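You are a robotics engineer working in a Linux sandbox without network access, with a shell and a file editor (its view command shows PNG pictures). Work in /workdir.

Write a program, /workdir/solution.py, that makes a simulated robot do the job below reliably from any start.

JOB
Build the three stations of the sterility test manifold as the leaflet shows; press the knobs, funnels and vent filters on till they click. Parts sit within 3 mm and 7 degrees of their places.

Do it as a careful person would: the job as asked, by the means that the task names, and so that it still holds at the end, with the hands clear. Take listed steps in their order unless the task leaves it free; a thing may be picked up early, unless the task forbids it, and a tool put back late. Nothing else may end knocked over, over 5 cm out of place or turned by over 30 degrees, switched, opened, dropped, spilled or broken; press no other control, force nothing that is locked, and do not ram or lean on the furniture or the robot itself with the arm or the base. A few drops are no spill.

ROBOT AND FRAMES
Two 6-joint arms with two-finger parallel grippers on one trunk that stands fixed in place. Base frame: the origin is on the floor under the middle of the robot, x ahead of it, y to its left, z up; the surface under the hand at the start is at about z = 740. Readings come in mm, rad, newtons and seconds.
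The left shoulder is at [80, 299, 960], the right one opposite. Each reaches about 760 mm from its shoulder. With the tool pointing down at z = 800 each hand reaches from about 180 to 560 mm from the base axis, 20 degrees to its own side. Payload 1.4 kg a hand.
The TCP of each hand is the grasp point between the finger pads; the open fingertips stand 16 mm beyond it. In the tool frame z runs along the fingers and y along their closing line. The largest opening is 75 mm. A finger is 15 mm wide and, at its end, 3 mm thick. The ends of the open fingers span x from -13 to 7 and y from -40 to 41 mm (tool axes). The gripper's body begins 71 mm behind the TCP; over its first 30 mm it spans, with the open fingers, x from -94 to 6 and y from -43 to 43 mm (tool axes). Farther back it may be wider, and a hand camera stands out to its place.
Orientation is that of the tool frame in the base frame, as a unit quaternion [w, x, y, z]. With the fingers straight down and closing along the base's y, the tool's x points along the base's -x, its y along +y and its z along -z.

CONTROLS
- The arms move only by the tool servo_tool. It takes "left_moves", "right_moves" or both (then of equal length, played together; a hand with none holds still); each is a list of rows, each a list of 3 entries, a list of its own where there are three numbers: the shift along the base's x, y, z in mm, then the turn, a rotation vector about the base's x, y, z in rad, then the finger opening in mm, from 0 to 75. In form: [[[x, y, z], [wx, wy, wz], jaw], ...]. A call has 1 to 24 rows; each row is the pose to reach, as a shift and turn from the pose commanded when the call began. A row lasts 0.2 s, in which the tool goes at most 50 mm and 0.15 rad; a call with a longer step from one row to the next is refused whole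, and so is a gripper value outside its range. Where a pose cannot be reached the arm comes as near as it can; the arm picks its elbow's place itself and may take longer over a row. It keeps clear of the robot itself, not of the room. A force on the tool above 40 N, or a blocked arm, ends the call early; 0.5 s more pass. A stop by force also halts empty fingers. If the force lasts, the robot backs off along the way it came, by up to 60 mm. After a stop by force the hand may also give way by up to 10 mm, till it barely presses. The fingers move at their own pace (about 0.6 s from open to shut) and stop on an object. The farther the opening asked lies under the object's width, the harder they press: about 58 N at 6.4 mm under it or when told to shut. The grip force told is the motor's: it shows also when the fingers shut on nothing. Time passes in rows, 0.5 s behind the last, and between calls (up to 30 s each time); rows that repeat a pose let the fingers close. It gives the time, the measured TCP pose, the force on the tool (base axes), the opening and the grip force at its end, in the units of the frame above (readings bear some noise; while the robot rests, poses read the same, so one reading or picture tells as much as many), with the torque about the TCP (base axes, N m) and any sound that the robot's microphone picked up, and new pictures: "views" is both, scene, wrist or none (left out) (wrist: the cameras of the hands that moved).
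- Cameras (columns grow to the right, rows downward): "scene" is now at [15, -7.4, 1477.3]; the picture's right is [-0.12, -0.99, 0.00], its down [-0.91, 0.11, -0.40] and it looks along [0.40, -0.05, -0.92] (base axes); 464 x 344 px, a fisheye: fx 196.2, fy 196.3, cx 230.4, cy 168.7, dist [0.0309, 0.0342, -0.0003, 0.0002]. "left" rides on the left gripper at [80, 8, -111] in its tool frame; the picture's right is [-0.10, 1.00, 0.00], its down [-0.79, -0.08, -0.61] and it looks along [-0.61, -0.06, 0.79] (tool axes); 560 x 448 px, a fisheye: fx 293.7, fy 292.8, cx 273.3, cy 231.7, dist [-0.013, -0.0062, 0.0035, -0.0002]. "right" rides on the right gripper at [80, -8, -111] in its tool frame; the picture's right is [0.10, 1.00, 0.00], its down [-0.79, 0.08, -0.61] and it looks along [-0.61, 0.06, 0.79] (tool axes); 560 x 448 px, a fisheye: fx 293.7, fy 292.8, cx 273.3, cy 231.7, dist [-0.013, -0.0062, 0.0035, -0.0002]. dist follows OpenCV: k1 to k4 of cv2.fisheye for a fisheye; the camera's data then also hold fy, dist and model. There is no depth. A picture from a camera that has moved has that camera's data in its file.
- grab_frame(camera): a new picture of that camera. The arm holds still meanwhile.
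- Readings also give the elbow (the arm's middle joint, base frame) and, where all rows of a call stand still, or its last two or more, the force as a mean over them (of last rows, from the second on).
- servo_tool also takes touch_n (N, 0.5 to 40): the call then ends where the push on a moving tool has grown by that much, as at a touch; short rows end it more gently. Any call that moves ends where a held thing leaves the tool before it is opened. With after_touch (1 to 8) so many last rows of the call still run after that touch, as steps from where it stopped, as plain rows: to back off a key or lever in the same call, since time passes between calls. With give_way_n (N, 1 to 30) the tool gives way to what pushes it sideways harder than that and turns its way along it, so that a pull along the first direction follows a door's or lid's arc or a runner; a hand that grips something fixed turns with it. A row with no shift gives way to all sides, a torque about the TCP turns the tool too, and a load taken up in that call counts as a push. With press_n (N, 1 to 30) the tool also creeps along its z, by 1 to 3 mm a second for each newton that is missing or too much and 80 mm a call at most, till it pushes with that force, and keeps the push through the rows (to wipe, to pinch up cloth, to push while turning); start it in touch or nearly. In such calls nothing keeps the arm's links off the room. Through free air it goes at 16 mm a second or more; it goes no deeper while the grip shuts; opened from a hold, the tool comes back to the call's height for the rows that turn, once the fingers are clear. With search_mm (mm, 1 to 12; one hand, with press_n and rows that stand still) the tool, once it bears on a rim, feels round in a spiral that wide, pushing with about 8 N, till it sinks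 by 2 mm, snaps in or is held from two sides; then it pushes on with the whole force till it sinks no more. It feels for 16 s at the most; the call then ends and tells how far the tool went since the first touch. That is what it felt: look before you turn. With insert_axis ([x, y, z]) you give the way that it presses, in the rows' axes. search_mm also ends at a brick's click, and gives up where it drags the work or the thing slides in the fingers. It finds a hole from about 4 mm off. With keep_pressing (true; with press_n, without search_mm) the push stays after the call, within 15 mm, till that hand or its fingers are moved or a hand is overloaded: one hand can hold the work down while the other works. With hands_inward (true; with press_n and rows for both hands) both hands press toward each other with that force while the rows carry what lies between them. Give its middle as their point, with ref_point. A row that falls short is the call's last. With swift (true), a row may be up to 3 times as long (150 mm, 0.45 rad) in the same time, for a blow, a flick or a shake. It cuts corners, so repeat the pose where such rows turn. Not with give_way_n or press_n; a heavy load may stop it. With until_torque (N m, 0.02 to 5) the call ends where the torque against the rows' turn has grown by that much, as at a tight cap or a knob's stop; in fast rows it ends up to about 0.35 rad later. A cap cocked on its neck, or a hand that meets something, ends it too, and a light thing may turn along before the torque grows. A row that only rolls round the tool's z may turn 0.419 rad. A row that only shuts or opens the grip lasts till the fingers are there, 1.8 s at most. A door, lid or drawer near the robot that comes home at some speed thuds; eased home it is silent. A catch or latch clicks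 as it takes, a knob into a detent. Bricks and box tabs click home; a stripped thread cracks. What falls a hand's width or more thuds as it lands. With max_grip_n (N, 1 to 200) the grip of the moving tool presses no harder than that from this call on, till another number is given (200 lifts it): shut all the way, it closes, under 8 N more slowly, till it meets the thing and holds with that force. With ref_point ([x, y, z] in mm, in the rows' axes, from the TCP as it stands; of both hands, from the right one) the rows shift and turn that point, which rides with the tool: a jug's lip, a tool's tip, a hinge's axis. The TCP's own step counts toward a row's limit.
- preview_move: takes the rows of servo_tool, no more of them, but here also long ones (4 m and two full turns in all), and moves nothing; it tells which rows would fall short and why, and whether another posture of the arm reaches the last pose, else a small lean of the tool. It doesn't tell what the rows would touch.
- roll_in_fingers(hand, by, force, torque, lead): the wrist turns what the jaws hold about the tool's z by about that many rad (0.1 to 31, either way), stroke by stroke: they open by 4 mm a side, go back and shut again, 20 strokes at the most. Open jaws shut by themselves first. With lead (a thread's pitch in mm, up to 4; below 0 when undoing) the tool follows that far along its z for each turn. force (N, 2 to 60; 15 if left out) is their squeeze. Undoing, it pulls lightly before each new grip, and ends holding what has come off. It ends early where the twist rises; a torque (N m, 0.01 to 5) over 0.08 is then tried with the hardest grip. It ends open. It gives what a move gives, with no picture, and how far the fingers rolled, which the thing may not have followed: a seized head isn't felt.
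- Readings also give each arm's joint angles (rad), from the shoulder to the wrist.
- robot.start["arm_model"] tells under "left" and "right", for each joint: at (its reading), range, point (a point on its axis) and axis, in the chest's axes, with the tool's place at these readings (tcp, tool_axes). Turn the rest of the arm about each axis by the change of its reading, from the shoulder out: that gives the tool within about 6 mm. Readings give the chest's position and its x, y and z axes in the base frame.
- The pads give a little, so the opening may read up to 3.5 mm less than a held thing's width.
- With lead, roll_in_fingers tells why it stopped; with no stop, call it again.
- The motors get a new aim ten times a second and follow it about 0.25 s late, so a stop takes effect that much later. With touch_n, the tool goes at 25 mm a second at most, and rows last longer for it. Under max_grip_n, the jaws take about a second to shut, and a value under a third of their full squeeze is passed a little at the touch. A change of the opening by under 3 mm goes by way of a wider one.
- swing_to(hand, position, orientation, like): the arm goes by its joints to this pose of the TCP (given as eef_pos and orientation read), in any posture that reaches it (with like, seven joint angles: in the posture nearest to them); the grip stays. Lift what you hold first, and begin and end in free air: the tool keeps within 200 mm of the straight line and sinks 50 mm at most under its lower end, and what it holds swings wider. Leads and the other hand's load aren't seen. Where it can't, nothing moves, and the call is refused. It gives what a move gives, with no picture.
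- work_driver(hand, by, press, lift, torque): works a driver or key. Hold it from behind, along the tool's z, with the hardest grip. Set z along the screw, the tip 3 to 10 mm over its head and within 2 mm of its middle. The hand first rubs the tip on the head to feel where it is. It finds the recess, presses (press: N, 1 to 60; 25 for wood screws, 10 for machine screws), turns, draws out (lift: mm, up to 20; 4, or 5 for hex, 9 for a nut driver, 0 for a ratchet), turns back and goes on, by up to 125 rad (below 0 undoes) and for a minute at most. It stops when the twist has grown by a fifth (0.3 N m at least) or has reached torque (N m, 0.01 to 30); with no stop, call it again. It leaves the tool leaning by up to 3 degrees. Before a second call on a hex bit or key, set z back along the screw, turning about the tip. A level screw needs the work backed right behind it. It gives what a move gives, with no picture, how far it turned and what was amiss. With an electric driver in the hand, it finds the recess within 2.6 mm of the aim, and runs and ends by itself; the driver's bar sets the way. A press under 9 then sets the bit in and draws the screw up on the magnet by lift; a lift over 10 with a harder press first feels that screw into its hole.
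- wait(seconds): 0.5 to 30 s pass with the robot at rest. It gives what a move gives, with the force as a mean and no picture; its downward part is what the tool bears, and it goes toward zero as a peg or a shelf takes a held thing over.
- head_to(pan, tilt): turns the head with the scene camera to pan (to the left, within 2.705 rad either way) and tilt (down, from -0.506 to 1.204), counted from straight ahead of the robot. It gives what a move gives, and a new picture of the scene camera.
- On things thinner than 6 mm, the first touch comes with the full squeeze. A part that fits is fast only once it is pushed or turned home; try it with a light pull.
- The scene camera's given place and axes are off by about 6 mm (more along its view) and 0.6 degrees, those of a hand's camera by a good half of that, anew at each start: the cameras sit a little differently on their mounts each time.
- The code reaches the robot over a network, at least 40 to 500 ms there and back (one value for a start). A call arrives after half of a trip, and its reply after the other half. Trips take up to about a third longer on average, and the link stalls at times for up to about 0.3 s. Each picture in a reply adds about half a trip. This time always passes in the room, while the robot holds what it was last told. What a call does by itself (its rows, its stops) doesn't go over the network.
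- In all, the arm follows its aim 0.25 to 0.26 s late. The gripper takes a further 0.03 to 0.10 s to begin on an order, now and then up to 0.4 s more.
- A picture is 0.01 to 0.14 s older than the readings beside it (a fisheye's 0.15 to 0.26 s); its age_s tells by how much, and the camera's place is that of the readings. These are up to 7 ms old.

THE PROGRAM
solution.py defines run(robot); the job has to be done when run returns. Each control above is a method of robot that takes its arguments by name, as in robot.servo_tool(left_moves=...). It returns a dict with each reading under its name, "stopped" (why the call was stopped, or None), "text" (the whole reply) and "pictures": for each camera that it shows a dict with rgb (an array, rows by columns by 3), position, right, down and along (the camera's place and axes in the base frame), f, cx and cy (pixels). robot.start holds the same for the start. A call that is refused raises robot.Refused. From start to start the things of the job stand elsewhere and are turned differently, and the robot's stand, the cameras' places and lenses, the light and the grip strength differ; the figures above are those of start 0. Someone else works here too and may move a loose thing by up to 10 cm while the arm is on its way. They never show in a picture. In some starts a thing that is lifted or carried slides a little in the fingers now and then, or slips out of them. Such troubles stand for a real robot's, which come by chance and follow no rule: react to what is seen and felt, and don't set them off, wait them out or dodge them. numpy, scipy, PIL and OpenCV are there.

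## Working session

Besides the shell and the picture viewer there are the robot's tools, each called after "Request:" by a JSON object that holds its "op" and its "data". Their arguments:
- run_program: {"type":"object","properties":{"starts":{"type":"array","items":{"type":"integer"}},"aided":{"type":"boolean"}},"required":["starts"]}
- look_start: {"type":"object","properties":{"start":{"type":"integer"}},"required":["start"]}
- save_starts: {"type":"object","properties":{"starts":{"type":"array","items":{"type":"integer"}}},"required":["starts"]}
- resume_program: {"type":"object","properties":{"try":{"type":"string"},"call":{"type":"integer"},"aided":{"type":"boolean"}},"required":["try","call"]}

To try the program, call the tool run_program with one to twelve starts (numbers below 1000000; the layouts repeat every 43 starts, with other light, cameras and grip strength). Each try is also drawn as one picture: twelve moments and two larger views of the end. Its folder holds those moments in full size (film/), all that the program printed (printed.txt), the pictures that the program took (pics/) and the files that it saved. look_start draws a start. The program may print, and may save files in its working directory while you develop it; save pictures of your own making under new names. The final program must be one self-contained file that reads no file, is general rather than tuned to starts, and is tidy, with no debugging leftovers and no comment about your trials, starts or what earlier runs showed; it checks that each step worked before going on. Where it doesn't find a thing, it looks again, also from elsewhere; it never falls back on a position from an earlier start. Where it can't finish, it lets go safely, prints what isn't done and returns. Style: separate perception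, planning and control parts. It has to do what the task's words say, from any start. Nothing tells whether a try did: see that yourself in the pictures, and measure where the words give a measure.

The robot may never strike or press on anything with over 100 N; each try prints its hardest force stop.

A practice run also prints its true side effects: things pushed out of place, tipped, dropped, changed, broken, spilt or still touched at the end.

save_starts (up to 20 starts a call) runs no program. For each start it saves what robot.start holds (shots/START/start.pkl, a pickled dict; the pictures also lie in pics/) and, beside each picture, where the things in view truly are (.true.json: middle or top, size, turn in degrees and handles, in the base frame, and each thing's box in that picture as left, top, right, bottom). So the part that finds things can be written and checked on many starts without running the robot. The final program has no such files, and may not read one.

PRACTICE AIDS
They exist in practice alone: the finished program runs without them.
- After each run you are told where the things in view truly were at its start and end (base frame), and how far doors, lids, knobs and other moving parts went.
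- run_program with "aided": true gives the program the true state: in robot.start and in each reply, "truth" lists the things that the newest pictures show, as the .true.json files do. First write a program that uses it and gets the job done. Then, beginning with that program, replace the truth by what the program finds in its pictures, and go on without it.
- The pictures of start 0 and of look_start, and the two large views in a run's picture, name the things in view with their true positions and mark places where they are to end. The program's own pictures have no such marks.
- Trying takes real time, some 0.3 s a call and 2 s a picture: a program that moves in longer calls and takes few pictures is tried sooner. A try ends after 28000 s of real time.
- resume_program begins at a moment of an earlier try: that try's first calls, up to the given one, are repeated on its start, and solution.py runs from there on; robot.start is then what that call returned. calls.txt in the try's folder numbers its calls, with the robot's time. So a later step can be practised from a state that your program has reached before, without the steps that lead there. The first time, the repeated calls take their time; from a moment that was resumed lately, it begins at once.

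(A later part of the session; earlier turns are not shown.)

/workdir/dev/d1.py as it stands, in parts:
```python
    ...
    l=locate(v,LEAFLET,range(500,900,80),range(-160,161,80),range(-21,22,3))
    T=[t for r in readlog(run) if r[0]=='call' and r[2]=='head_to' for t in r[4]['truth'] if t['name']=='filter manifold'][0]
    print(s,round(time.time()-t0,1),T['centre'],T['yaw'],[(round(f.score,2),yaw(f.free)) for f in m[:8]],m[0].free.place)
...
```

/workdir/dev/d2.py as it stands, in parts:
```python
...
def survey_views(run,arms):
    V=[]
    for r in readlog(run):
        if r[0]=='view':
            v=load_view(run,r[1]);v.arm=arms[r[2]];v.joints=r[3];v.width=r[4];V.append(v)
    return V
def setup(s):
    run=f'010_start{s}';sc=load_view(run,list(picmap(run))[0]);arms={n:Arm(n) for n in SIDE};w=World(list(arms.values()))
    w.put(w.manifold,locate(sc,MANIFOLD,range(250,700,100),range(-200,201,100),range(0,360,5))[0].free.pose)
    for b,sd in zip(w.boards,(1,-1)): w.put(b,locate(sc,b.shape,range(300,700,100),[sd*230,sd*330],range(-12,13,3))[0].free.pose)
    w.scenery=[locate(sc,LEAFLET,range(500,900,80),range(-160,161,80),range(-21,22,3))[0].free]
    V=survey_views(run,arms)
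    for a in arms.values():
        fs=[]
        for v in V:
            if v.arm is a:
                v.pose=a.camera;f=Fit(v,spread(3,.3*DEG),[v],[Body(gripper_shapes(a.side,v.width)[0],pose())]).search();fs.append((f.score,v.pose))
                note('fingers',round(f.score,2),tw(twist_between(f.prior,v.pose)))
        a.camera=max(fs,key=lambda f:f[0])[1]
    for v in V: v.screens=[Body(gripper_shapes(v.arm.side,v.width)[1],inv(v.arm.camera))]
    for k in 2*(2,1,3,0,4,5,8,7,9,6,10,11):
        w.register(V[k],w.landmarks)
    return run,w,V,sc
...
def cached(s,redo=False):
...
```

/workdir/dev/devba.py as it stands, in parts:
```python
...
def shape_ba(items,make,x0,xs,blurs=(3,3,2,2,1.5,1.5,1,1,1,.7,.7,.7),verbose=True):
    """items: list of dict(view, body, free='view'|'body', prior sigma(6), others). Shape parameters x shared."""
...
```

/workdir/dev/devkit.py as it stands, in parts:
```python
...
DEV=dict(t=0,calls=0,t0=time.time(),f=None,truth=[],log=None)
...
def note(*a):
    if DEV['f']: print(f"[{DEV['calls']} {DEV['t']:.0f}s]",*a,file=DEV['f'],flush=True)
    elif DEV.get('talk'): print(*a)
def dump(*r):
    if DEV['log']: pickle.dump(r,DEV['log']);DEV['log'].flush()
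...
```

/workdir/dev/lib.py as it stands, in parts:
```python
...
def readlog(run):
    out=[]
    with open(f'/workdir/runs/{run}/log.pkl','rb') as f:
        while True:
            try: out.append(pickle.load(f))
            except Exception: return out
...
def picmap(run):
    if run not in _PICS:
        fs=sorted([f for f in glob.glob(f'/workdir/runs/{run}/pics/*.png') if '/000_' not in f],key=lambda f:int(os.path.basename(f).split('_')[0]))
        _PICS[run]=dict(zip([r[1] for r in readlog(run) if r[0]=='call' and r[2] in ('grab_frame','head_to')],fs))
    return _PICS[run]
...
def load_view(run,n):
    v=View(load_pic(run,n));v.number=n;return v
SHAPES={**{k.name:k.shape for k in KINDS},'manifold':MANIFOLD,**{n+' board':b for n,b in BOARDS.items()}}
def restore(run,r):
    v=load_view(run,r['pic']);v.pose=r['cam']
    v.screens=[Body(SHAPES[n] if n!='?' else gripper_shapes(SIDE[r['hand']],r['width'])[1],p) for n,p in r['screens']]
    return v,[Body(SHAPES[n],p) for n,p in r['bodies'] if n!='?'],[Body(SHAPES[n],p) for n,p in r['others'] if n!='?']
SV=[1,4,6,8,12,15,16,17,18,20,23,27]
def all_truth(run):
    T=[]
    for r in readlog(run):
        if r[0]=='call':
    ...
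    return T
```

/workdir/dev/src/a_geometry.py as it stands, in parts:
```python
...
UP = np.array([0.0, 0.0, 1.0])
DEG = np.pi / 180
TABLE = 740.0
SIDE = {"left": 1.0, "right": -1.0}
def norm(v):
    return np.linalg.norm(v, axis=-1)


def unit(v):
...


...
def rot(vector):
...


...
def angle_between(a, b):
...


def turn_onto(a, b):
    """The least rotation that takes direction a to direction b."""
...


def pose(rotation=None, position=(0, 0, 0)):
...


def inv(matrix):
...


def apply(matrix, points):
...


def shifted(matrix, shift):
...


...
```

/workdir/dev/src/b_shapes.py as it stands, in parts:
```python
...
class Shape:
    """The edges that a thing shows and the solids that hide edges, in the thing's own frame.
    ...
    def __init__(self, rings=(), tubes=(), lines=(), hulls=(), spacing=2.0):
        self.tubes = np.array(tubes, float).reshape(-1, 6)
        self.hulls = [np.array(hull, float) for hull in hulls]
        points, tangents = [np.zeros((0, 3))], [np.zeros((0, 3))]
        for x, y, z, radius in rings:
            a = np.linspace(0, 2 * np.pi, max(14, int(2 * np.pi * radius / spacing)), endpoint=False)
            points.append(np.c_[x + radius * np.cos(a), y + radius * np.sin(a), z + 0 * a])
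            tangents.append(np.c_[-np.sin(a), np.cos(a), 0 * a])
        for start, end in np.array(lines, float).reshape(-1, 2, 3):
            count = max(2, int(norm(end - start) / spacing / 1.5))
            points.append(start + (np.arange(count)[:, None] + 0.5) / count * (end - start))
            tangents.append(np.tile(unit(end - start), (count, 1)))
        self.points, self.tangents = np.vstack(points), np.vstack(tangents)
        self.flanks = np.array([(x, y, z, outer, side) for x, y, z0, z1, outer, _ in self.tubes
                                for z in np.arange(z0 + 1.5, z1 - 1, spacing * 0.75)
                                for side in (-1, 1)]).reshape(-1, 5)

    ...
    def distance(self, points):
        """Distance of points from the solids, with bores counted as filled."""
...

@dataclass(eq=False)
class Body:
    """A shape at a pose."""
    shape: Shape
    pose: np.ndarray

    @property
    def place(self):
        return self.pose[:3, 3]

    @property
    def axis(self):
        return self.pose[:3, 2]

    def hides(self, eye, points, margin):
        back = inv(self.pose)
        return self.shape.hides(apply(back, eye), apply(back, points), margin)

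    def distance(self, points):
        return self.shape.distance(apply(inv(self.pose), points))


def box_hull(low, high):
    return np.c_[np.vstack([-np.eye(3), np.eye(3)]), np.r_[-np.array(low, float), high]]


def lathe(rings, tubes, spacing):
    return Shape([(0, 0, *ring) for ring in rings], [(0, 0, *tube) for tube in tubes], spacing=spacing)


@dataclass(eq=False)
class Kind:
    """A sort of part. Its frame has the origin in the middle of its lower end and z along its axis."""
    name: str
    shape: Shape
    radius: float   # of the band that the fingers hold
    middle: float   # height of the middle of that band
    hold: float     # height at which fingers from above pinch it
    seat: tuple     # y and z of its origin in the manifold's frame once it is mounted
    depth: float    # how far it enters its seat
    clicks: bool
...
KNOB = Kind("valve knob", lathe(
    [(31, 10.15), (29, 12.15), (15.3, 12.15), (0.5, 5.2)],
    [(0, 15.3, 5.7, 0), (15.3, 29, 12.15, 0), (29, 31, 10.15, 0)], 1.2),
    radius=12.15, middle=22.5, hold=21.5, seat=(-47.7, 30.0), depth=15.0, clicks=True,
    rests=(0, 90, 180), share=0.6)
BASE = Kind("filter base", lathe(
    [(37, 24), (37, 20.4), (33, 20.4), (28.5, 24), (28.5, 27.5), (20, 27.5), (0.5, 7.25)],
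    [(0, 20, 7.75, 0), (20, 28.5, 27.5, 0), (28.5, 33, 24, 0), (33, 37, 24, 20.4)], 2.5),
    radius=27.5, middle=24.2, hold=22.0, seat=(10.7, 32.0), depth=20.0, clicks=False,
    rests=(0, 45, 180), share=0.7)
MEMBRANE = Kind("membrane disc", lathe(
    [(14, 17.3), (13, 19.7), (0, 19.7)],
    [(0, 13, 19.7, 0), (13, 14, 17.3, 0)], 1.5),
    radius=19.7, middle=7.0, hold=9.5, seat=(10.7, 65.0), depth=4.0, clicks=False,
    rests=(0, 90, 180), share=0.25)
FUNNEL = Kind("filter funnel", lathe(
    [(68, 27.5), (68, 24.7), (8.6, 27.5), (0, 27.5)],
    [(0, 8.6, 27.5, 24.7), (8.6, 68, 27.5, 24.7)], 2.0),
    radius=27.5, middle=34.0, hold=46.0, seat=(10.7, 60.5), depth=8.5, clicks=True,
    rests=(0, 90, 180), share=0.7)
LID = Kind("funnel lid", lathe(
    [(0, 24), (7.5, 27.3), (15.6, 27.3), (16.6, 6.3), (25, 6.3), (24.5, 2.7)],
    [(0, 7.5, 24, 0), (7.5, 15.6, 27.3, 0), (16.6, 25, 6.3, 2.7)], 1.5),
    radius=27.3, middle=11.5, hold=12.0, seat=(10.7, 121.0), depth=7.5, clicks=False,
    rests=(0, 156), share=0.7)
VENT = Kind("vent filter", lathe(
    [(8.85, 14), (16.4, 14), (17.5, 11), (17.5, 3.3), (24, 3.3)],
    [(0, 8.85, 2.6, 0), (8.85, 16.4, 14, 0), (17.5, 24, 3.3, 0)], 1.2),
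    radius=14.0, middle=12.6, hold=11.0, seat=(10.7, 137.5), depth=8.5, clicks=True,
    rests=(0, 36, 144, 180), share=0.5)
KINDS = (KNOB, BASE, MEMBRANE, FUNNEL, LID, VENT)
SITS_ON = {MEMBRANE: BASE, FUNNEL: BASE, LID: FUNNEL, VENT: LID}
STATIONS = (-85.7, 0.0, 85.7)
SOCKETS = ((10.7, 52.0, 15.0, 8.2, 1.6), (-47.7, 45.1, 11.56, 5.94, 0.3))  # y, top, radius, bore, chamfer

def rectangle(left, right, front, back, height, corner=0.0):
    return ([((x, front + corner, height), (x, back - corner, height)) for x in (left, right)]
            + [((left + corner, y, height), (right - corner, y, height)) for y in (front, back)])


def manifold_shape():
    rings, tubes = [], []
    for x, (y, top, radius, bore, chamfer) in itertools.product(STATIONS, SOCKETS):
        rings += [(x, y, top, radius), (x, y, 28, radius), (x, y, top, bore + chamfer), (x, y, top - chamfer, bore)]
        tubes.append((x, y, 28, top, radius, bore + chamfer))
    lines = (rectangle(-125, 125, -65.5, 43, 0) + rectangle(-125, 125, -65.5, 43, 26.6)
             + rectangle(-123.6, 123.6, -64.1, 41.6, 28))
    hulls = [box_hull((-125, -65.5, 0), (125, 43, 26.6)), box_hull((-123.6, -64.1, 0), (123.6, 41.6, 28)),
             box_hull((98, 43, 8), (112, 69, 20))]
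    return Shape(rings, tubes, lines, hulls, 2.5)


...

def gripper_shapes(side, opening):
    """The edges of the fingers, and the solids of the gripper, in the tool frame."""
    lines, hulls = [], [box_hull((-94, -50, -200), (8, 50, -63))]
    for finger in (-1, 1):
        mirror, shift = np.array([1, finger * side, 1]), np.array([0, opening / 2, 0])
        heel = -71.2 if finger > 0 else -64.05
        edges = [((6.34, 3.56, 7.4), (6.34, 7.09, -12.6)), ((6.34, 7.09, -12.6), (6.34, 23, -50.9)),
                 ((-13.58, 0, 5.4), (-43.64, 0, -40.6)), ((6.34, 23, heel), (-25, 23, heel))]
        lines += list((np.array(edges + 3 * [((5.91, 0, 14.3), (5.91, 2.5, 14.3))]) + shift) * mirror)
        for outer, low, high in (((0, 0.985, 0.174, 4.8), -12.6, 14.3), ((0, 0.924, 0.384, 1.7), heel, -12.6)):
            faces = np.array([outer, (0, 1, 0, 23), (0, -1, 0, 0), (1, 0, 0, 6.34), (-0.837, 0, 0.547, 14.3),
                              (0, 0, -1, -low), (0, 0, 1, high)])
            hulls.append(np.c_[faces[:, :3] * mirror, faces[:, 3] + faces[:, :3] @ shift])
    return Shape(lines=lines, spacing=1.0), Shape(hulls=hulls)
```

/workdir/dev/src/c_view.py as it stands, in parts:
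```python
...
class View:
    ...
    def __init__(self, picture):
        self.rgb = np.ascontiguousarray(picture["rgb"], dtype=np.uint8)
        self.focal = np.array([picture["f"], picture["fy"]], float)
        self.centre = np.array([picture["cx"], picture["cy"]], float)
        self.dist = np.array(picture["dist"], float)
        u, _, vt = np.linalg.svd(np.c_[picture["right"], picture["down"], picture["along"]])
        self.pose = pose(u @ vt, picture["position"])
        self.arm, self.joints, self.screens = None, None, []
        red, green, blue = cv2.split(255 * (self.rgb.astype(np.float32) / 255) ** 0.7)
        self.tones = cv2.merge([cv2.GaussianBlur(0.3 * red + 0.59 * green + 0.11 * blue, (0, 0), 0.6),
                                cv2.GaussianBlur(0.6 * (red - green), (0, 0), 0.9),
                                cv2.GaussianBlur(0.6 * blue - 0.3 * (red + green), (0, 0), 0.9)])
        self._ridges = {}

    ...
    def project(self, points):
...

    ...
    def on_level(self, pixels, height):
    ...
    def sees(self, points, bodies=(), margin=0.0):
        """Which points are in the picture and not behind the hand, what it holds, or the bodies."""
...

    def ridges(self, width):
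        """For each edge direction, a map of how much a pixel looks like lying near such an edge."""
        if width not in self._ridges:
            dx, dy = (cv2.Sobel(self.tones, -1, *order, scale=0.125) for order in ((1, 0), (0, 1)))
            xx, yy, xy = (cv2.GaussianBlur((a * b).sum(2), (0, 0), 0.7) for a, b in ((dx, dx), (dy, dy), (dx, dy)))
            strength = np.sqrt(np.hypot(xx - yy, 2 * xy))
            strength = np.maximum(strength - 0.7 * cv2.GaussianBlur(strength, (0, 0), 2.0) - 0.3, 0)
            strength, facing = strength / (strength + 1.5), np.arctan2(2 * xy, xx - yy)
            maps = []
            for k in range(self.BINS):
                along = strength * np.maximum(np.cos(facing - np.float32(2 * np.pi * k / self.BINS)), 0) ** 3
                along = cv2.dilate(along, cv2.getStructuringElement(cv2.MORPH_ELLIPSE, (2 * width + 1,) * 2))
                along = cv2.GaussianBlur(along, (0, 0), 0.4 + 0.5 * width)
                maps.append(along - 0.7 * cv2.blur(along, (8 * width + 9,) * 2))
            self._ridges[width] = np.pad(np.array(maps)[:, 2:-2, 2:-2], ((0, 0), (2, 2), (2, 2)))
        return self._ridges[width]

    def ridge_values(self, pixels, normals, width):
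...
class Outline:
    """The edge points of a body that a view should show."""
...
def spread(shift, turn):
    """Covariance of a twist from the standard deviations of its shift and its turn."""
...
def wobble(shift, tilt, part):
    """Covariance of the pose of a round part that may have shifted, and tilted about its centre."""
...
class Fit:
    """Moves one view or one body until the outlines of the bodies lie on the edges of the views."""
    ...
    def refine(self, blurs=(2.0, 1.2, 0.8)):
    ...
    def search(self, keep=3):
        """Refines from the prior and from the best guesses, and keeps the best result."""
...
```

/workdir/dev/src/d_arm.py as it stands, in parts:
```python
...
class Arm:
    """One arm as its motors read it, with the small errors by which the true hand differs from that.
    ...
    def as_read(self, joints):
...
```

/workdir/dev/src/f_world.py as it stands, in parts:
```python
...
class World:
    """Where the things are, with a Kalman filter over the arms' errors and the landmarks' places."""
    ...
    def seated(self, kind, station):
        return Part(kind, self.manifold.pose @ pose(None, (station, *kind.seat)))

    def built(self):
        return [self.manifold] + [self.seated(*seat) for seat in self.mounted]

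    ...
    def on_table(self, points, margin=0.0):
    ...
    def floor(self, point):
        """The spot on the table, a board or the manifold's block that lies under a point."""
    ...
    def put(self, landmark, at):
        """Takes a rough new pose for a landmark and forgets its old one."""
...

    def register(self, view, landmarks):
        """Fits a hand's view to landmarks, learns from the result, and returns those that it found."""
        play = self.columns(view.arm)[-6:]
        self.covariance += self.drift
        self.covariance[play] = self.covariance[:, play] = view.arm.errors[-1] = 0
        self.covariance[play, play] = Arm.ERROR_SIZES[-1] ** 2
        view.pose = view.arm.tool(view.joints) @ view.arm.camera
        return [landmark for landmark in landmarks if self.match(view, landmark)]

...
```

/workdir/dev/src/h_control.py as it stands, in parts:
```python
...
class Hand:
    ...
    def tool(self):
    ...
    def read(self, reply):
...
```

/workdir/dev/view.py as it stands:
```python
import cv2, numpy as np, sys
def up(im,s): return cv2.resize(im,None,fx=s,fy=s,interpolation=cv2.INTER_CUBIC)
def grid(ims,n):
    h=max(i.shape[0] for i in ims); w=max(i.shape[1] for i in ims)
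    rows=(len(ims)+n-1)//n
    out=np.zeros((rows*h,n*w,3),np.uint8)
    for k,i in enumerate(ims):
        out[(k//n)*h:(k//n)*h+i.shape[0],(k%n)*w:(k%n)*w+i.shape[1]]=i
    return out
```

```bash
cd /workdir/dev; python3 - <<'E'
s=open('src/b_shapes.py').read()
i=s.index('STATIONS =');j=s.index('def rectangle')
s=s[:i]+'''STATIONS = (-85.0, 0.0, 85.0)


'''+s[j:]
i=s.index('def manifold_shape');j=s.index('def gripper_shapes')
s=s[:i]+'''def sockets(places, floor, top, radius, bore):
    """The rings and the tubes of upright sockets."""
    return ([(*place, *ring) for place in places for ring in ((top, radius), (top, bore), (floor, radius))],
            [(*place, floor, top, radius, bore) for place in places])


def manifold_shape():
    for_bases = sockets([(x, BASE.seat[0]) for x in STATIONS], 28.5, 51.6, 14.9, 8.4)
    for_knobs = sockets([(x, KNOB.seat[0]) for x in STATIONS], 28.5, 45.6, 11.4, 6.15)
    lines = rectangle(-123.6, 123.6, -64.85, 42.3, 0) + rectangle(-123.6, 123.6, -64.85, 42.3, 27.1)
    hulls = [box_hull((-123.6, -64.85, 0), (123.6, 42.3, 27.1)), box_hull((97, 42.3, 8), (111, 68, 20))]
    return Shape(for_bases[0] + for_knobs[0], for_bases[1] + for_knobs[1], lines, hulls, 2.5)


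def board_shape(*rows):
    """A board with rows of three holders, each row given as x, top, radius and bore."""
    rings, tubes = zip(*(sockets([(x, y) for y in STATIONS], 6, *sizes) for x, *sizes in rows))
    lines = rectangle(-125.1, 125.1, -120.1, 120.1, 6, 12) + rectangle(-125.1, 125.1, -120.1, 120.1, 0, 12)
    return Shape(sum(rings, []), sum(tubes, []), lines, [box_hull((-125.1, -120.1, 0), (125.1, 120.1, 6))], 3.5)


def leaflet_shape():
    leaning, hull = rot([0, 30 * DEG, 0]), box_hull((-2.5, -210, 0), (200, 210, 305))
    hull[:, :3] = hull[:, :3] @ leaning.T
    corners = np.array([(-2.5, -210, 4.3), (-2.5, 210, 4.3), (-2.5, 210, 305), (-2.5, -210, 305)]) @ leaning.T
    return Shape(lines=list(zip(corners, np.roll(corners, 1, 0))), hulls=[hull], spacing=5)


MANIFOLD, LEAFLET = manifold_shape(), leaflet_shape()
BOARDS = {"left": board_shape((-74.9, 21.5, 9.8, 6.4), (85.2, 26.3, 11.8, 8.4)), "right": board_shape((-75, 15, 6.15, 3))}


'''+s[j:]
s=s.replace('seat=(-47.7,','seat=(-47.25,')
open('src/b_shapes.py','w').write(s)
E
cat > pba.py <<'E'
__name__='x';exec(open('d2.py').read())
src=open('devba.py').read().split('\n',1)[1];exec(src)
G=pickle.load(open('gba.pkl','rb'))
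PM={KNOB:(lambda p:lathe([(p[0],p[1]),(p[2],p[3]),(p[4],p[3]),(.5,p[5]-.5)],[(0,p[4],p[5],0),(p[4],p[2],p[3],0),(p[2],p[0],p[1],0)],1.2),[31,10.1,29,12,15.3,5.7]),
BASE:(lambda p:lathe([(p[0],p[1]),(p[0],p[2]),(p[3],p[2]),(p[4],p[1]),(p[4],p[5]),(p[6],p[5]),(.5,p[7]-.5)],[(0,p[6],p[7],0),(p[6],p[4],p[5],0),(p[4],p[3],p[1],0),(p[3],p[0],p[1],p[2])],2.5),[37,24,20.4,33,28.5,27.5,20,7.75]),
MEMBRANE:(lambda p:lathe([(p[0],p[1]),(p[2],p[3]),(p[4],p[3])],[(p[4],p[2],p[3],0),(p[2],p[0],p[1],0)],1.5),[14,17.3,12.5,19.5,0]),
FUNNEL:(lambda p:lathe([(p[0],p[1]),(p[0],p[2]),(p[3],p[1]),(p[4],p[1])],[(p[4],p[3],p[1],p[2]),(p[3],p[0],p[1],p[2])],2.),[68,27.5,24.7,8.6,0]),
LID:(lambda p:lathe([(0,p[0]),(p[1],p[2]),(p[3],p[2]),(p[4],p[5]),(p[6],p[5]),(p[6],p[7])],[(0,p[1],p[0],0),(p[1],p[3],p[2],0),(p[4],p[6],p[5],p[7])],1.5),[24,7.5,27.3,15.6,16.6,6.3,25,3]),
VENT:(lambda p:lathe([(p[0],p[1]),(p[2],p[1]),(p[3],p[4]),(p[3],p[5]),(p[6],p[5])],[(0,p[0],p[7],0),(p[0],p[2],p[1],0),(p[3],p[6],p[5],0)],1.2),[8.85,14,16.4,17.5,11,3.3,24,2.6])}
items={k:[] for k in KINDS}
for s in SV:
    run,w,V=cached(s);B=[]
    for v,p in zip(V,G[s][0]): v.pose=p
    for n,p,ok in G[s][1]:
        b=Body({**SHAPES,'leaflet':LEAFLET}[n],p);b.name,b.ok=n,ok;B.append(b)
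    for b in B[4:]:
        k=[k for k in KINDS if k.name==b.name][0]
        for v in V:
            O=[c for c in B if c is not b and c.distance(b.place)<120]
            if b.ok and norm(v.eye-b.place)<350 and len(Outline(v,b,O))>80: items[k].append(dict(view=v,body=b,free='view',sigma=[.05]*3+[1e-4]*3,others=O))
run='009_start0';F=[r[1] for r in readlog(run) if r[0]=='fit']
for k in KINDS:
    I=items[k][::len(items[k])//45+1];x,sd=shape_ba(I,PM[k][0],np.array(PM[k][1],float),np.full(len(PM[k][1]),.3),(1,1,1,.7,.7,.7,.7),False);print(k.name,len(I),'far ',x,np.mean([i['score'] for i in I]).round(2))
    C=[]
    for r in F:
        if r['who'] in('fit_part','fit_held','mount','sight') and r['bodies'][0][0]==k.name:
            v,B,O=restore(run,r);C.append(dict(view=v,body=B[0],free='body',sigma=[3]*3+[.03]*3,others=O,who=r['who']))
    C=[c for c in C if c['who'] in('fit_part','mount')]+[c for c in C if c['who']=='fit_held'][:2]+[c for c in C if c['who']=='sight'][:2]
    x,sd=shape_ba(I+C*1,PM[k][0],np.array(PM[k][1],float),np.full(len(PM[k][1]),.3),(1,1,1,.7,.7,.7,.7),False);print(k.name,len(C),'both',x,np.mean([i['score'] for i in C]).round(2))
    x,sd=shape_ba(C,PM[k][0],x,np.full(len(PM[k][1]),.2),(1,1,1,.7,.7,.7,.7),False);print(k.name,len(C),'near',x,np.mean([i['score'] for i in C]).round(2))
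E
python3 pba.py
```

```text
valve knob 23 far  [31.72 10.29 28.5  12.07 16.08  5.7 ] 0.66
valve knob 5 both [31.5  10.26 28.75 12.06 16.01  5.65] 0.63
valve knob 5 near [31.35 10.27 28.96 12.19 15.94  5.68] 0.64
filter base 42 far  [36.6  23.74 20.87 30.87 28.27 27.35 21.26  7.75] 0.63
filter base 7 both [36.53 23.71 20.81 31.35 28.42 27.37 21.01  7.75] 0.62
filter base 7 near [36.15 23.81 20.52 31.88 28.44 27.68 20.87  7.75] 0.65
membrane disc 24 far  [13.33 17.69 13.27 17.64 -2.12] 0.7
membrane disc 5 both [13.62 17.56 10.9  17.86 -0.84] 0.58
membrane disc 5 near [13.08 17.12 11.34 19.1  -0.68] 0.68
filter funnel 37 far  [67.66 27.42 24.47  8.75  0.64] 0.65
filter funnel 7 both [67.63 27.43 24.5   8.99  0.57] 0.55
filter funnel 7 near [67.44 27.47 25.15  9.17  0.61] 0.56
funnel lid 29 far  [23.18  7.82 27.21 15.45 16.88  6.4  24.84  2.8 ] 0.65
funnel lid 7 both [22.49  8.12 27.09 15.77 17.07  6.41 25.1   2.81] 0.61
funnel lid 7 near [21.91  7.84 27.57 15.73 16.88  6.36 25.12  2.88] 0.63
vent filter 33 far  [15.72 13.88 16.44 16.88 10.63  2.99 23.45  2.6 ] 0.69
vent filter 5 both [ 9.93 13.77 16.46 17.24 10.66  3.05 23.66  2.6 ] 0.68
vent filter 5 near [ 9.5  13.82 16.43 17.42 10.85  3.22 23.97  2.6 ] 0.69
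```

```bash
cd /workdir/dev; cat > c1.py <<'E'
exec(open('lib.py').read())
np.set_printoptions(precision=1,suppress=True,linewidth=220,formatter={'float':'{:6.1f}'.format})
L=readlog('009_start0');A={n:Arm(n) for n in SIDE};n=0
for r,q in zip(L,L[1:]):
    if r[0]=='call': n=r[1]
    if r[0]=='move' and q[0]=='moved':
        _,h,j0,a0,aims,dr=r;j1=q[1];d=A[h].as_read(j1)[:3,3]-A[h].as_read(j0)[:3,3]
        if 6<norm(d)<50 and h=='left': print(f'{n:3} {len(aims):2} dz{d[2]:4.0f} dq',1e3*(j1-j0),'off',1e3*(aims[-1]-j1))
E
python3 c1.py; cat ../runs/008_start0/dbg.txt | cut -c1-200 | head -30
```

```text
right t 1.2 cmd [ 330. -450.  960.] err [1.1 0.8 1.7] [-0.3  0.  -0. ] F [4.7, -0.9, 1.6] w 75.0 None
left t 3.2 cmd [350. 480. 876.] err [-2.4 -0.6  0.2] [ 0.2  0.3 -0.2] F [3.6, 1.6, 0.3] w 0.0 None
left t 4.5 cmd [350. 480. 781.] err [2.8 1.1 2.2] [ 0.4 -0.1 -0.2] F [0.8, 2.0, 1.1] w 0.0 None
left t 6.2 cmd [350. 480. 741.] err [ 1.5  2.2 14.8] [ 0.4 -0.1  0. ] F [-2.6, -0.2, 10.3] w 0.0 None
left t 7.0 cmd [350. 480. 741.] err [ 1.6  1.9 14.8] [ 0.4 -0.1  0. ] F [-1.6, -2.2, 10.1] w 0.0 None
left t 8.5 cmd [350. 480. 741.] err [ 1.6  1.9 14.8] [ 0.4 -0.1  0. ] F [-3.1, -1.9, 10.9] w 0.0 None
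left t 9.8 cmd [343.2 475.8 721. ] err [ 8.3  6.3 33.3] [ 0.8 -0.6  0. ] F [-0.3, -0.1, 24.4] w 0.0 None
left t 11.2 cmd [343.2 475.8 721. ] err [ 8.4  6.1 33.4] [ 0.8 -0.6 -0.1] F [-0.8, -0.1, 22.7] w 0.0 None
left t 12.5 cmd [337.3 472.1 701. ] err [10.6  9.  48.3] [ 0.8 -0.8  0.2] F [-2.7, -2.1, 37.0] w 0.0 None
left t 13.9 cmd [337.3 472.1 701. ] err [11.7  8.8 48.7] [ 0.9 -0.9  0. ] F [-3.1, -1.7, 36.3] w 0.0 None
left t 15.0 cmd [327.1 465.8 701. ] err [20.2 14.2 48.6] [ 1.9 -2.6  0.1] F [-2.2, -2.0, 36.4] w 0.0 None
left t 16.4 cmd [327.1 465.8 701. ] err [20.2 14.2 48.6] [ 1.9 -2.6  0.1] F [-3.1, -1.7, 37.4] w 0.0 None
left t 17.7 cmd [347.5 478.4 701. ] err [ 2.9  2.6 48.4] [-0.1  0.9 -0. ] F [-5.5, -2.8, 34.3] w 0.0 None
left t 19.1 cmd [347.5 478.4 701. ] err [ 2.9  2.8 48.4] [-0.1  0.9 -0. ] F [-6.3, -3.5, 33.5] w 0.0 None
left t 20.2 cmd [330.9 482.3 701. ] err [16.9  1.4 48.7] [-1.  -2.   0.1] F [-2.6, -3.6, 36.8] w 0.0 None
left t 21.6 cmd [330.9 482.3 701. ] err [16.9  1.4 48.7] [-1.  -2.   0.1] F [-2.6, -2.9, 36.1] w 0.0 None
left t 22.9 cmd [343.6 461.9 701. ] err [ 7.  16.5 48.9] [ 2.6 -0.1  0.1] F [-6.1, 0.4, 35.9] w 0.0 None
left t 24.4 cmd [343.6 461.9 701. ] err [ 7.  16.6 48.9] [ 2.6 -0.1  0.1] F [-5.7, 0.3, 36.3] w 0.0 None
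left t 25.4 cmd [337.3 472.1 701. ] err [11.8  9.1 48.9] [ 1.5 -0.8  0.2] F [-5.0, -2.4, 35.4] w 0.0 None
left t 26.9 cmd [337.3 472.1 701. ] err [12.   8.9 48.9] [ 1.5 -0.8  0.2] F [-3.8, -3.2, 36.1] w 0.0 None
left t 28.1 cmd [343.2 475.8 721. ] err [ 7.8  6.5 33.5] [ 1.5 -1.   0.3] F [-3.0, -3.8, 23.1] w 0.0 None
left t 29.6 cmd [343.2 475.8 721. ] err [ 7.9  6.4 33.4] [ 1.5 -1.   0.3] F [-4.7, -3.1, 23.6] w 0.0 None
left t 30.8 cmd [350. 480. 741.] err [ 2.3  1.  15.2] [ 0.9 -0.4  0.1] F [-6.3, -3.6, 7.3] w 0.0 None
left t 32.3 cmd [350. 480. 741.] err [ 1.3  1.9 15.1] [ 0.9 -0.4  0.3] F [-4.3, -2.8, 9.9] w 0.0 None
left t 33.7 cmd [350. 480. 876.] err [-2.6 -2.8 -1.7] [ 0.2  0.7 -0.1] F [-5.3, -2.4, -2.0] w 0.0 None
left t 35.6 cmd [440. 270. 882.] err [-1.4 -0.6  0.8] [-0.2 -0.1  0.2] F [-4.8, -0.7, -0.6] w 0.0 None
left t 36.8 cmd [440. 270. 787.] err [ 1.1 -0.7  2.3] [-0.  -0.3 -0.2] F [-1.0, 0.6, 2.5] w 0.0 None
left t 38.5 cmd [440. 270. 747.] err [ 1.9  0.2 17.1] [-0.  -0.2 -0.1] F [-5.7, 0.6, 15.2] w 0.0 None
left t 39.3 cmd [440. 270. 747.] err [ 2.   0.2 17.2] [-0.  -0.2 -0.1] F [-6.3, -0.1, 20.4] w 0.0 None
left t 40.8 cmd [440. 270. 747.] err [ 2.   0.2 17.2] [-0.1 -0.3 -0.1] F [-6.2, 0.7, 18.1] w 0.0 None
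```

```bash
cd /workdir/dev; python3 - <<'E'
s=open('src/b_shapes.py').read()
i=s.index('@dataclass(eq=False)\nclass Kind');j=s.index('def rectangle')
s=s[:i]+'''@dataclass(eq=False)
class Kind:
    """A sort of part. Its frame has the origin in the middle of its lower end and z along its axis."""
    name: str
    shape: Shape
    radius: float   # of the band that the fingers hold
    middle: float   # height of the middle of that band
    hold: float     # height at which fingers from above pinch it
    seat: tuple     # y and z of its origin in the manifold's frame once it is mounted
    depth: float    # how far it enters its seat
    clicks: bool
    rests: tuple    # tilts in degrees at which it can lie on a level surface
    share: float    # least share of its band that shows its colour


class Part(Body):
    """One of the parts to be mounted; one in its seat also knows its station."""

    def __init__(self, kind, at, station=None):
        super().__init__(kind.shape, at)
        self.kind, self.station = kind, station

    @property
    def centre(self):
        return self.place + self.kind.middle * self.axis

    @property
    def tilt(self):
        return angle_between(self.axis, UP)


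KNOB = Kind("valve knob", lathe(
    [(31.2, 10.2), (28.9, 12.05), (15.9, 12.05), (0.5, 5.2)],
    [(0, 15.9, 5.7, 0), (15.9, 28.9, 12.05, 0), (28.9, 31.2, 10.2, 0)], 1.2),
    radius=12.05, middle=22.5, hold=22.0, seat=(-47.25, 30.5), depth=15.0, clicks=True,
    rests=(0, 90, 180), share=0.6)
BASE = Kind("filter base", lathe(
    [(36.4, 23.7), (36.4, 20.5), (32, 20.5), (28.4, 23.7), (28.4, 27.45), (20.8, 27.45), (0.5, 7.25)],
    [(0, 20.8, 7.75, 0), (20.8, 28.4, 27.45, 0), (28.4, 32, 23.7, 0), (32, 36.4, 23.7, 20.5)], 2.5),
    radius=27.45, middle=24.5, hold=22.5, seat=(10.7, 32.0), depth=20.0, clicks=False,
    rests=(0, 45, 180), share=0.7)
MEMBRANE = Kind("membrane disc", lathe(
    [(13.8, 17.25), (12.2, 19.35), (0, 19.35)],
    [(0, 12.2, 19.35, 0), (12.2, 13.8, 17.25, 0)], 1.5),
    radius=19.5, middle=7.0, hold=10.5, seat=(10.7, 64.5), depth=4.0, clicks=False,
    rests=(0, 90, 180), share=0.25)
FUNNEL = Kind("filter funnel", lathe(
    [(67.6, 27.4), (67.6, 24.8), (9, 27.4), (0.5, 27.4)],
    [(0.5, 9, 27.4, 24.8), (9, 67.6, 27.4, 24.8)], 2.0),
    radius=27.4, middle=34.0, hold=46.0, seat=(10.7, 60.7), depth=8.0, clicks=True,
    rests=(0, 90, 180), share=0.7)
LID = Kind("funnel lid", lathe(
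    [(0, 23.5), (7.8, 27.35), (15.6, 27.35), (16.8, 6.35), (25, 6.35), (25, 2.85)],
    [(0, 7.8, 23.5, 0), (7.8, 15.6, 27.35, 0), (16.8, 25, 6.35, 2.85)], 1.5),
    radius=27.35, middle=11.7, hold=12.8, seat=(10.7, 121.7), depth=7.0, clicks=False,
    rests=(0, 156), share=0.7)
VENT = Kind("vent filter", lathe(
    [(9.4, 13.85), (16.4, 13.85), (17.4, 10.85), (17.4, 3.2), (24, 3.2)],
    [(0, 9.4, 2.6, 0), (9.4, 16.4, 13.85, 0), (17.4, 24, 3.2, 0)], 1.2),
    radius=13.9, middle=12.9, hold=11.5, seat=(10.7, 138.0), depth=8.5, clicks=True,
    rests=(0, 36, 144, 180), share=0.4)
KINDS = (KNOB, BASE, MEMBRANE, FUNNEL, LID, VENT)
SITS_ON = {MEMBRANE: BASE, FUNNEL: BASE, LID: FUNNEL, VENT: LID}
STATIONS = (-85.0, 0.0, 85.0)


'''+s[j:]
s=s.replace('''        self.tubes = np.array(tubes, float).reshape(-1, 6)
''','''        self.rings, self.lines = np.array(rings, float).reshape(-1, 4), lines
        self.tubes = np.array(tubes, float).reshape(-1, 6)
''')
s=s.replace('''def board_shape(''','''def assembly_shape(mounted):
    """The manifold and the parts mounted on it as one shape."""
    rings, tubes = [MANIFOLD.rings], [MANIFOLD.tubes]
    for kind, station in mounted:
        rings.append(kind.shape.rings + (station, *kind.seat, 0))
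        tubes.append(kind.shape.tubes + (station, *kind.seat, kind.seat[1], 0, 0))
    return Shape(np.vstack(rings), np.vstack(tubes), MANIFOLD.lines, MANIFOLD.hulls, 2.5)


def board_shape(''')
open('src/b_shapes.py','w').write(s)
E
cat > src/e_detect.py <<'E'
# ======================================================================================
# Perception: finding things
# ======================================================================================


def sweep(view, body, about, reach, width):
    """Shifts a body on its level to where its outline best meets the picture's edges, and says how well."""
    outline = Outline(view, body)
    if len(outline) < 20:
        return 0.0
    every, steps = len(outline) // 90 + 1, np.arange(-reach, reach + 1, width, dtype=np.float32)
    shifts = np.stack(np.meshgrid(steps, steps), -1).reshape(-1, 1, 2)
    pixels = outline.pixels[::every].astype(np.float32) + shifts
    marks = view.ridge_values(pixels, outline.normals[::every], width).mean(1)
    body.pose = shifted(body.pose, view.on_level(view.project(about) + shifts[marks.argmax(), 0], about[2]) - about)
    return marks.max()


def locate(view, shape, xs, ys, yaws):
    """The best fit of a large thing that stands on the table, searched from a coarse grid of poses."""
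    bodies = [Body(shape, pose(rot(yaw * DEG * UP), (x, y, TABLE))) for x, y, yaw in itertools.product(xs, ys, yaws)]
    bodies.sort(key=lambda body: -sweep(view, body, body.place, 14, 1))
    fits = [Fit(body, spread((8, 8, 3), (0, 0, 3 * DEG)), [view], [body]).refine((1.2, 0.8)) for body in bodies[:30]]
    return max(fits, key=lambda fit: fit.score)


def find_cloths(view, beyond):
    """The green and teal heaps at the back of the table, each as a prism."""
    red, green, blue = view.hues()
    mask = cv2.morphologyEx(((green - red > 0.13) & (blue - green < 0.1)).astype(np.uint8), cv2.MORPH_OPEN, np.ones((5, 5)))
    cloths = []
    for contour in cv2.findContours(mask, cv2.RETR_EXTERNAL, cv2.CHAIN_APPROX_SIMPLE)[0]:
        rim = view.on_level(cv2.approxPolyDP(cv2.convexHull(contour), 1, True)[:, 0], TABLE + 15)
        middle = rim.mean(0)
        if cv2.contourArea(contour) > 250 and beyond < middle[0] < beyond + 450:
            normals = unit(np.cross(np.roll(rim, 1, 0) - rim, UP))
            faces = np.c_[normals, (normals * (rim - middle)).sum(1)]
            cloths.append(Body(Shape(hulls=[[*faces * np.sign(faces[:, 3:]), (0, 0, 1, 115)]]), pose(None, middle)))
    return cloths


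def colour_masks(view):
    """For each kind, the pixels whose colour it may have."""
    if view.masks is None:
        red, green, blue = view.hues()
        view.masks = {BASE: blue - green > 0.27, MEMBRANE: (green - red > 0.12) & (green - blue > 0.1),
                      VENT: (red - blue > 0.4) & (red > green), KNOB: (np.abs(blue - red) < 0.3) & (green < -0.4),
                      LID: (np.abs(blue - red) < 0.2) & (green - red < 0.12) & (green > -0.5), FUNNEL: green > -1.2}
    return view.masks


def coloured(view, part, radius=0.9, rise=0.0):
    """The share of a circle round a part's axis that has the part's colour; sizes count in the part's radius."""
    a, kind = np.arange(0, 6.28, 0.2), part.kind
    circle = apply(part.pose, kind.radius * np.c_[radius * np.cos(a), radius * np.sin(a), rise + 0 * a] + kind.middle * UP)
    columns, rows = np.round(view.project(circle[view.sees(circle)])).astype(int).T
    return colour_masks(view)[kind][rows, columns].mean() if len(rows) else 0.0


def likeness(view, part):
    """How well the colours suit a part, from 0 to 1. Membranes and vent filters are pale on top only."""
    suits = min(1, coloured(view, part) / part.kind.share)
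    toward = part.axis @ unit(view.eye - part.centre)
    if part.kind in (MEMBRANE, VENT) and abs(toward) > 0.35:
        suits *= 1 - 0.25 * abs(coloured(view, part, 0.52, 0.33 * np.sign(toward)) - (toward < 0))
    return suits


def resting(kind, axis, spot):
    """A part with its axis along a direction that rests on a level surface with its centre over a spot."""
    _, _, z0, z1, outer, _ = kind.shape.tubes.T
    lowest = (np.minimum(z0 * axis[2], z1 * axis[2]) - outer * norm(axis[:2])).min()
    return Part(kind, pose(turn_onto(UP, axis), spot - kind.middle * axis * [1, 1, 0] - lowest * UP))


def directions(tilts, step=30):
    """Unit vectors all round at each tilt from upright; the angles are in degrees."""
    return [rot(heading * UP) @ rot([0, tilt * DEG, 0]) @ UP for tilt in tilts
            for heading in np.linspace(0, 2 * np.pi, int(360 / step * np.sin(tilt * DEG) + 1.01), endpoint=False)]


def suspects(view, kind, tilts, world):
    """Rough poses at which one picture may show a part of a kind, each with a mark."""
    tile, found, things = 28, [], world.things()
    pixels = np.array(list(itertools.product(*(range(tile // 2, size, tile) for size in view.rgb.shape[1::-1]))))
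    points = view.on_level(pixels, TABLE + kind.middle)
    share = cv2.blur(colour_masks(view)[kind].astype(np.float32), (tile + 8,) * 2)[pixels[:, 1], pixels[:, 0]]
    points = points[(share > 0.03) & (norm(points - view.eye) < 450) & world.on_table(points)
                    & view.sees(points, world.scenery, -15)]
    spots = [world.floor(point) for point in points] + [seat.place + kind.depth * UP for seat in world.free_seats(kind)]
    for spot in spots:
        parts = [resting(kind, axis, spot) for axis in directions(tilts)]
        marks = [sweep(view, part, part.centre, tile // 2 + 2, 2) for part in parts]
        found += [(marks[k], parts[k]) for k in {0, *np.argsort(marks)[-2:]}
                  if marks[k] > 0.12 and coloured(view, parts[k]) > kind.share and stands_free(parts[k], things)]
    return found


def stands_free(part, things):
    return all(thing.distance(part.centre) > 0.15 * part.kind.radius for thing in things)


def examine(part, views, things):
    """Fits a part to the views that show it and returns how well it fits and how much speaks for it."""
    things = [thing for thing in things if thing.distance(part.centre) < 150]
    near = [view for view in views if len(Outline(view, part, things)) > 30]
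    near = sorted(near, key=lambda view: norm(view.eye - part.centre))[:5]
    Fit(part, wobble((5, 5, 4), 10 * DEG, part), near, [part], things).refine((3.0, 2.0, 1.2))
    scores, weights = [], []
    for view in near:
        twin = Part(part.kind, part.pose)
        fit = Fit(twin, wobble(1.2, 1 * DEG, twin), [view], [twin], things).refine((1.2, 0.8))
        scores.append(fit.score * likeness(view, twin))
        weights.append(fit.count * min(1, 250 / norm(view.eye - part.centre)) ** 2)
    score = np.dot(scores, weights) / (sum(weights) + 1e-9)
    return score, (score - 0.25) * np.sqrt(sum(weights))


def find_parts(views, kind, tilts, world):
    """The parts of a kind that the views show besides the known things, the surest first."""
    rough, things, found = [], world.things(), []
    marked = [each for view in views for each in suspects(view, kind, tilts, world)]
    for _, part in sorted(marked, key=lambda each: -each[0]):
        alike = [other for other in rough if norm(other.centre - part.centre) < 0.5 * kind.radius + 5]
        if len(alike) < 5 and len(rough) < 40 and all(angle_between(other.axis, part.axis) > 0.5 for other in alike):
            rough.append(part)
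    judged = [(*examine(part, views, things), part) for part in rough]
    for score, evidence, part in sorted(judged, key=lambda each: -each[1]):
        part.score, part.evidence = score, evidence  #D
        if score > 0.4 and evidence > 2 and stands_free(part, things) and all(
                norm(part.centre - other.centre) > 1.5 * kind.radius for other in found):
            found.append(part)
    DEV["judged"] = judged  #D
    note("found", kind.name, [f"{p.centre.round()} t{p.tilt / DEG:.0f} s{p.score:.2f} e{p.evidence:.1f}" for p in found[:4]])  #D
    return found
E
python3 - <<'E'
s=open('src/c_view.py').read()
s=s.replace("self.arm, self.joints, self.screens = None, None, []","self.arm, self.joints, self.masks, self.screens = None, None, None, []")
s=s.replace('''    def ridges(self''','''    def hues(self):
        """Logarithms of red, green and blue over those of the picture's common grey."""
        rgb = cv2.GaussianBlur(self.rgb.astype(np.float32), (0, 0), 1) + 4
        few = rgb[::6, ::6].reshape(-1, 3)
        greys = few[(few.min(1) > 0.75 * few.max(1)) & (few[:, 1] > np.percentile(few[:, 1], 45))]
        return cv2.split(np.log(rgb / np.median(greys if len(greys) else few, axis=0)))

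    def ridges(self''')
open('src/c_view.py','w').write(s)
s=open('src/f_world.py').read()
s=s.replace("pose(None, (station, *kind.seat)))","pose(None, (station, *kind.seat)), station)")
s=s.replace('''    def built(''','''    def free_seats(self, kind):
        return [self.seated(kind, station) for station in STATIONS if (kind, station) not in self.mounted
                and (kind not in SITS_ON or (SITS_ON[kind], station) in self.mounted)]

    def built(''')
s=s.replace('''    def register(''','''    def take_overview(self, view):
        """Finds the large things in a picture of the scene camera and says whether all of them were there."""
        fits = [locate(view, assembly_shape(self.mounted), range(250, 700, 100), range(-200, 201, 100), range(0, 360, 5))]
        fits += [locate(view, BOARDS[name], range(300, 700, 100), (side * 230, side * 330), range(-12, 13, 3))
                 for name, side in SIDE.items()]
        fits.append(locate(view, LEAFLET, range(500, 900, 80), range(-160, 161, 80), range(-21, 22, 3)))
        note("overview", [(round(fit.score, 2), fit.free.place) for fit in fits])  #D
        if min(fit.score for fit in fits) < 0.41:
            return False
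        for landmark, fit in zip(self.landmarks, fits):
            self.put(landmark, fit.free.pose)
        self.scenery = [fits[-1].free, *find_cloths(view, self.boards[0].place[0] + 220)]
        return True

    def take_survey(self, views):
        """Registers the hands' views of the table and finds the loose parts in them anew."""
        self.loose = []
        for view in 2 * sorted(views, key=lambda view: -len(Outline(view, self.manifold))):
            self.register(view, self.landmarks)
        leaflet = self.scenery[0]
        leaflet.pose[2, 3] = TABLE
        Fit(leaflet, spread((8, 8, 0), (0, 0, 2 * DEG)), views, [leaflet], self.built()).refine((6, 4, 2.5, 1.5))
        for kind in (BASE, MEMBRANE, VENT, FUNNEL, LID, KNOB):
            self.add_parts(views, kind, (0,) if kind in (FUNNEL, LID) else kind.rests)

    def lacking(self, kind):
        return len(STATIONS) - sum(part.kind is kind for part in self.built()[1:] + self.loose)

    def add_parts(self, views, kind, tilts):
        if self.lacking(kind):
            self.loose += find_parts(views, kind, tilts, self)[:self.lacking(kind)]

    def register(''')
open('src/f_world.py','w').write(s)
E
cat > d4.py <<'E'
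__name__='x';exec(open('d2.py').read())
def gcentre(p): return p.place+p.axis*p.kind.shape.tubes[:,3].max()/2
_fp=find_parts
def find_parts(V,kind,tilts,w):
    t0=time.time();F=_fp(V,kind,tilts,w);out=[];off=[t for t in T if t['name']=='filter manifold'][0]['centre']-w.manifold.place-[0,0,26]
    for p in F[:4]:
        d=min([(norm(t['centre']-gcentre(p)-off),t['tilt']) for t in T if t['name']==kind.name],default=(99,0));alt=max([e for sc,e,q in DEV['judged'] if norm(p.centre-q.centre)<20 and angle_between(p.axis,q.axis)>25*DEG],default=0)
        if p.score<.5 or alt>.85*p.evidence or (d[0]<25 and (d[0]>5 or abs(d[1]-p.tilt/DEG)>7)) or p is F[-1] and len(F)>3:
            out.append(f"#{F.index(p)} s{p.score:.2f} e{p.evidence:.1f}/{alt:.1f} t{p.tilt/DEG:.0f}"+(f"({d[1]}) d{d[0]:.0f}" if d[0]<25 else f" ?{p.centre[:2].round()}"))
    if out or len(F)<3: print(f'  {kind.name[-6:]} n{len(F)}',' | '.join(out))
    return F
def save_world(w,f): pickle.dump(([(a.errors,a.camera) for a in w.arms],[b.pose for b in w.landmarks],[(b.shape.hulls,b.pose) for b in w.scenery],[(p.kind.name,p.pose) for p in w.loose]),open(f,'wb'))
for s in map(int,sys.argv[1:]):
    run=f'010_start{s}';T=all_truth(run);t0=time.time();print('start',s)
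    sc=load_view(run,list(picmap(run))[0]);arms={n:Arm(n) for n in SIDE};w=World(list(arms.values()));assert w.take_overview(sc)
    V=survey_views(run,arms)
    for v in V[::6]:
        a=v.arm;v.pose=a.camera;Fit(v,spread(3,.3*DEG),[v],[Body(gripper_shapes(a.side,v.width)[0],pose())]).search();a.camera=v.pose
    for v in V: v.screens=[Body(gripper_shapes(v.arm.side,v.width)[1],inv(v.arm.camera))];v.pose=v.arm.tool(v.joints)@v.arm.camera
    w.take_survey(V);save_world(w,f'/tmp/world{s}.pkl');print('  time',round(time.time()-t0),'cloths',len(w.scenery)-1,'leaflet',w.scenery[0].place-w.boards[1].place-pickle.load(open('gba.pkl','rb'))[s][1][3][1][:3,3]+pickle.load(open('gba.pkl','rb'))[s][1][2][1][:3,3])
E
python3 d4.py 1 4 6 8 12 15 > /tmp/o1 2>&1 & python3 d4.py 16 17 18 20 23 27 > /tmp/o2 2>&1; wait; cat /tmp/o1 /tmp/o2
```

```text
start 1
  filter n3 #2 s0.50 e4.7/3.1 t1(0) d3
  time 28 cloths 2 leaflet [ 0.32 -1.38 -0.  ]
start 4
  e knob n3 #2 s0.53 e4.5/3.9 t97(90) d2
  time 29 cloths 2 leaflet [ 0.6  -0.99 -0.  ]
start 6
  filter n2 
  time 31 cloths 2 leaflet [ 0.92 -1.43 -0.  ]
start 8
  e disc n3 #2 s0.48 e4.0/1.7 t2(0) d2
  time 30 cloths 2 leaflet [-0.98  1.69  0.  ]
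start 12
  time 29 cloths 2 leaflet [ 0.69 -0.62 -0.  ]
start 15
  time 30 cloths 2 leaflet [-0.53 -0.24  0.  ]
start 16
  e disc n3 #2 s0.48 e4.6/2.2 t4(0) d3
  e knob n3 #2 s0.54 e6.0/5.2 t91(90) d1
  time 29 cloths 2 leaflet [-1.91  0.85 -0.  ]
start 17
  r base n3 #2 s0.46 e3.2/1.9 t3(0) d3
  time 28 cloths 2 leaflet [-2.07  2.11 -0.  ]
start 18
  filter n3 #1 s0.50 e4.6/0.0 t178(0) d3 | #2 s0.44 e3.4/1.7 t7(0) d0
  time 28 cloths 2 leaflet [ 0.58 -1.54 -0.  ]
start 20
  filter n3 #2 s0.45 e3.3/3.0 t18(36) d3
  time 28 cloths 2 leaflet [-2.34  1.05 -0.  ]
start 23
  filter n3 #0 s0.64 e8.9/4.9 t8(0) d2
  time 32 cloths 2 leaflet [-1.39  9.89  0.  ]
start 27
  filter n3 #2 s0.48 e4.4/3.0 t9(0) d3
  time 28 cloths 2 leaflet [ 0.99 -0.8  -0.  ]
```

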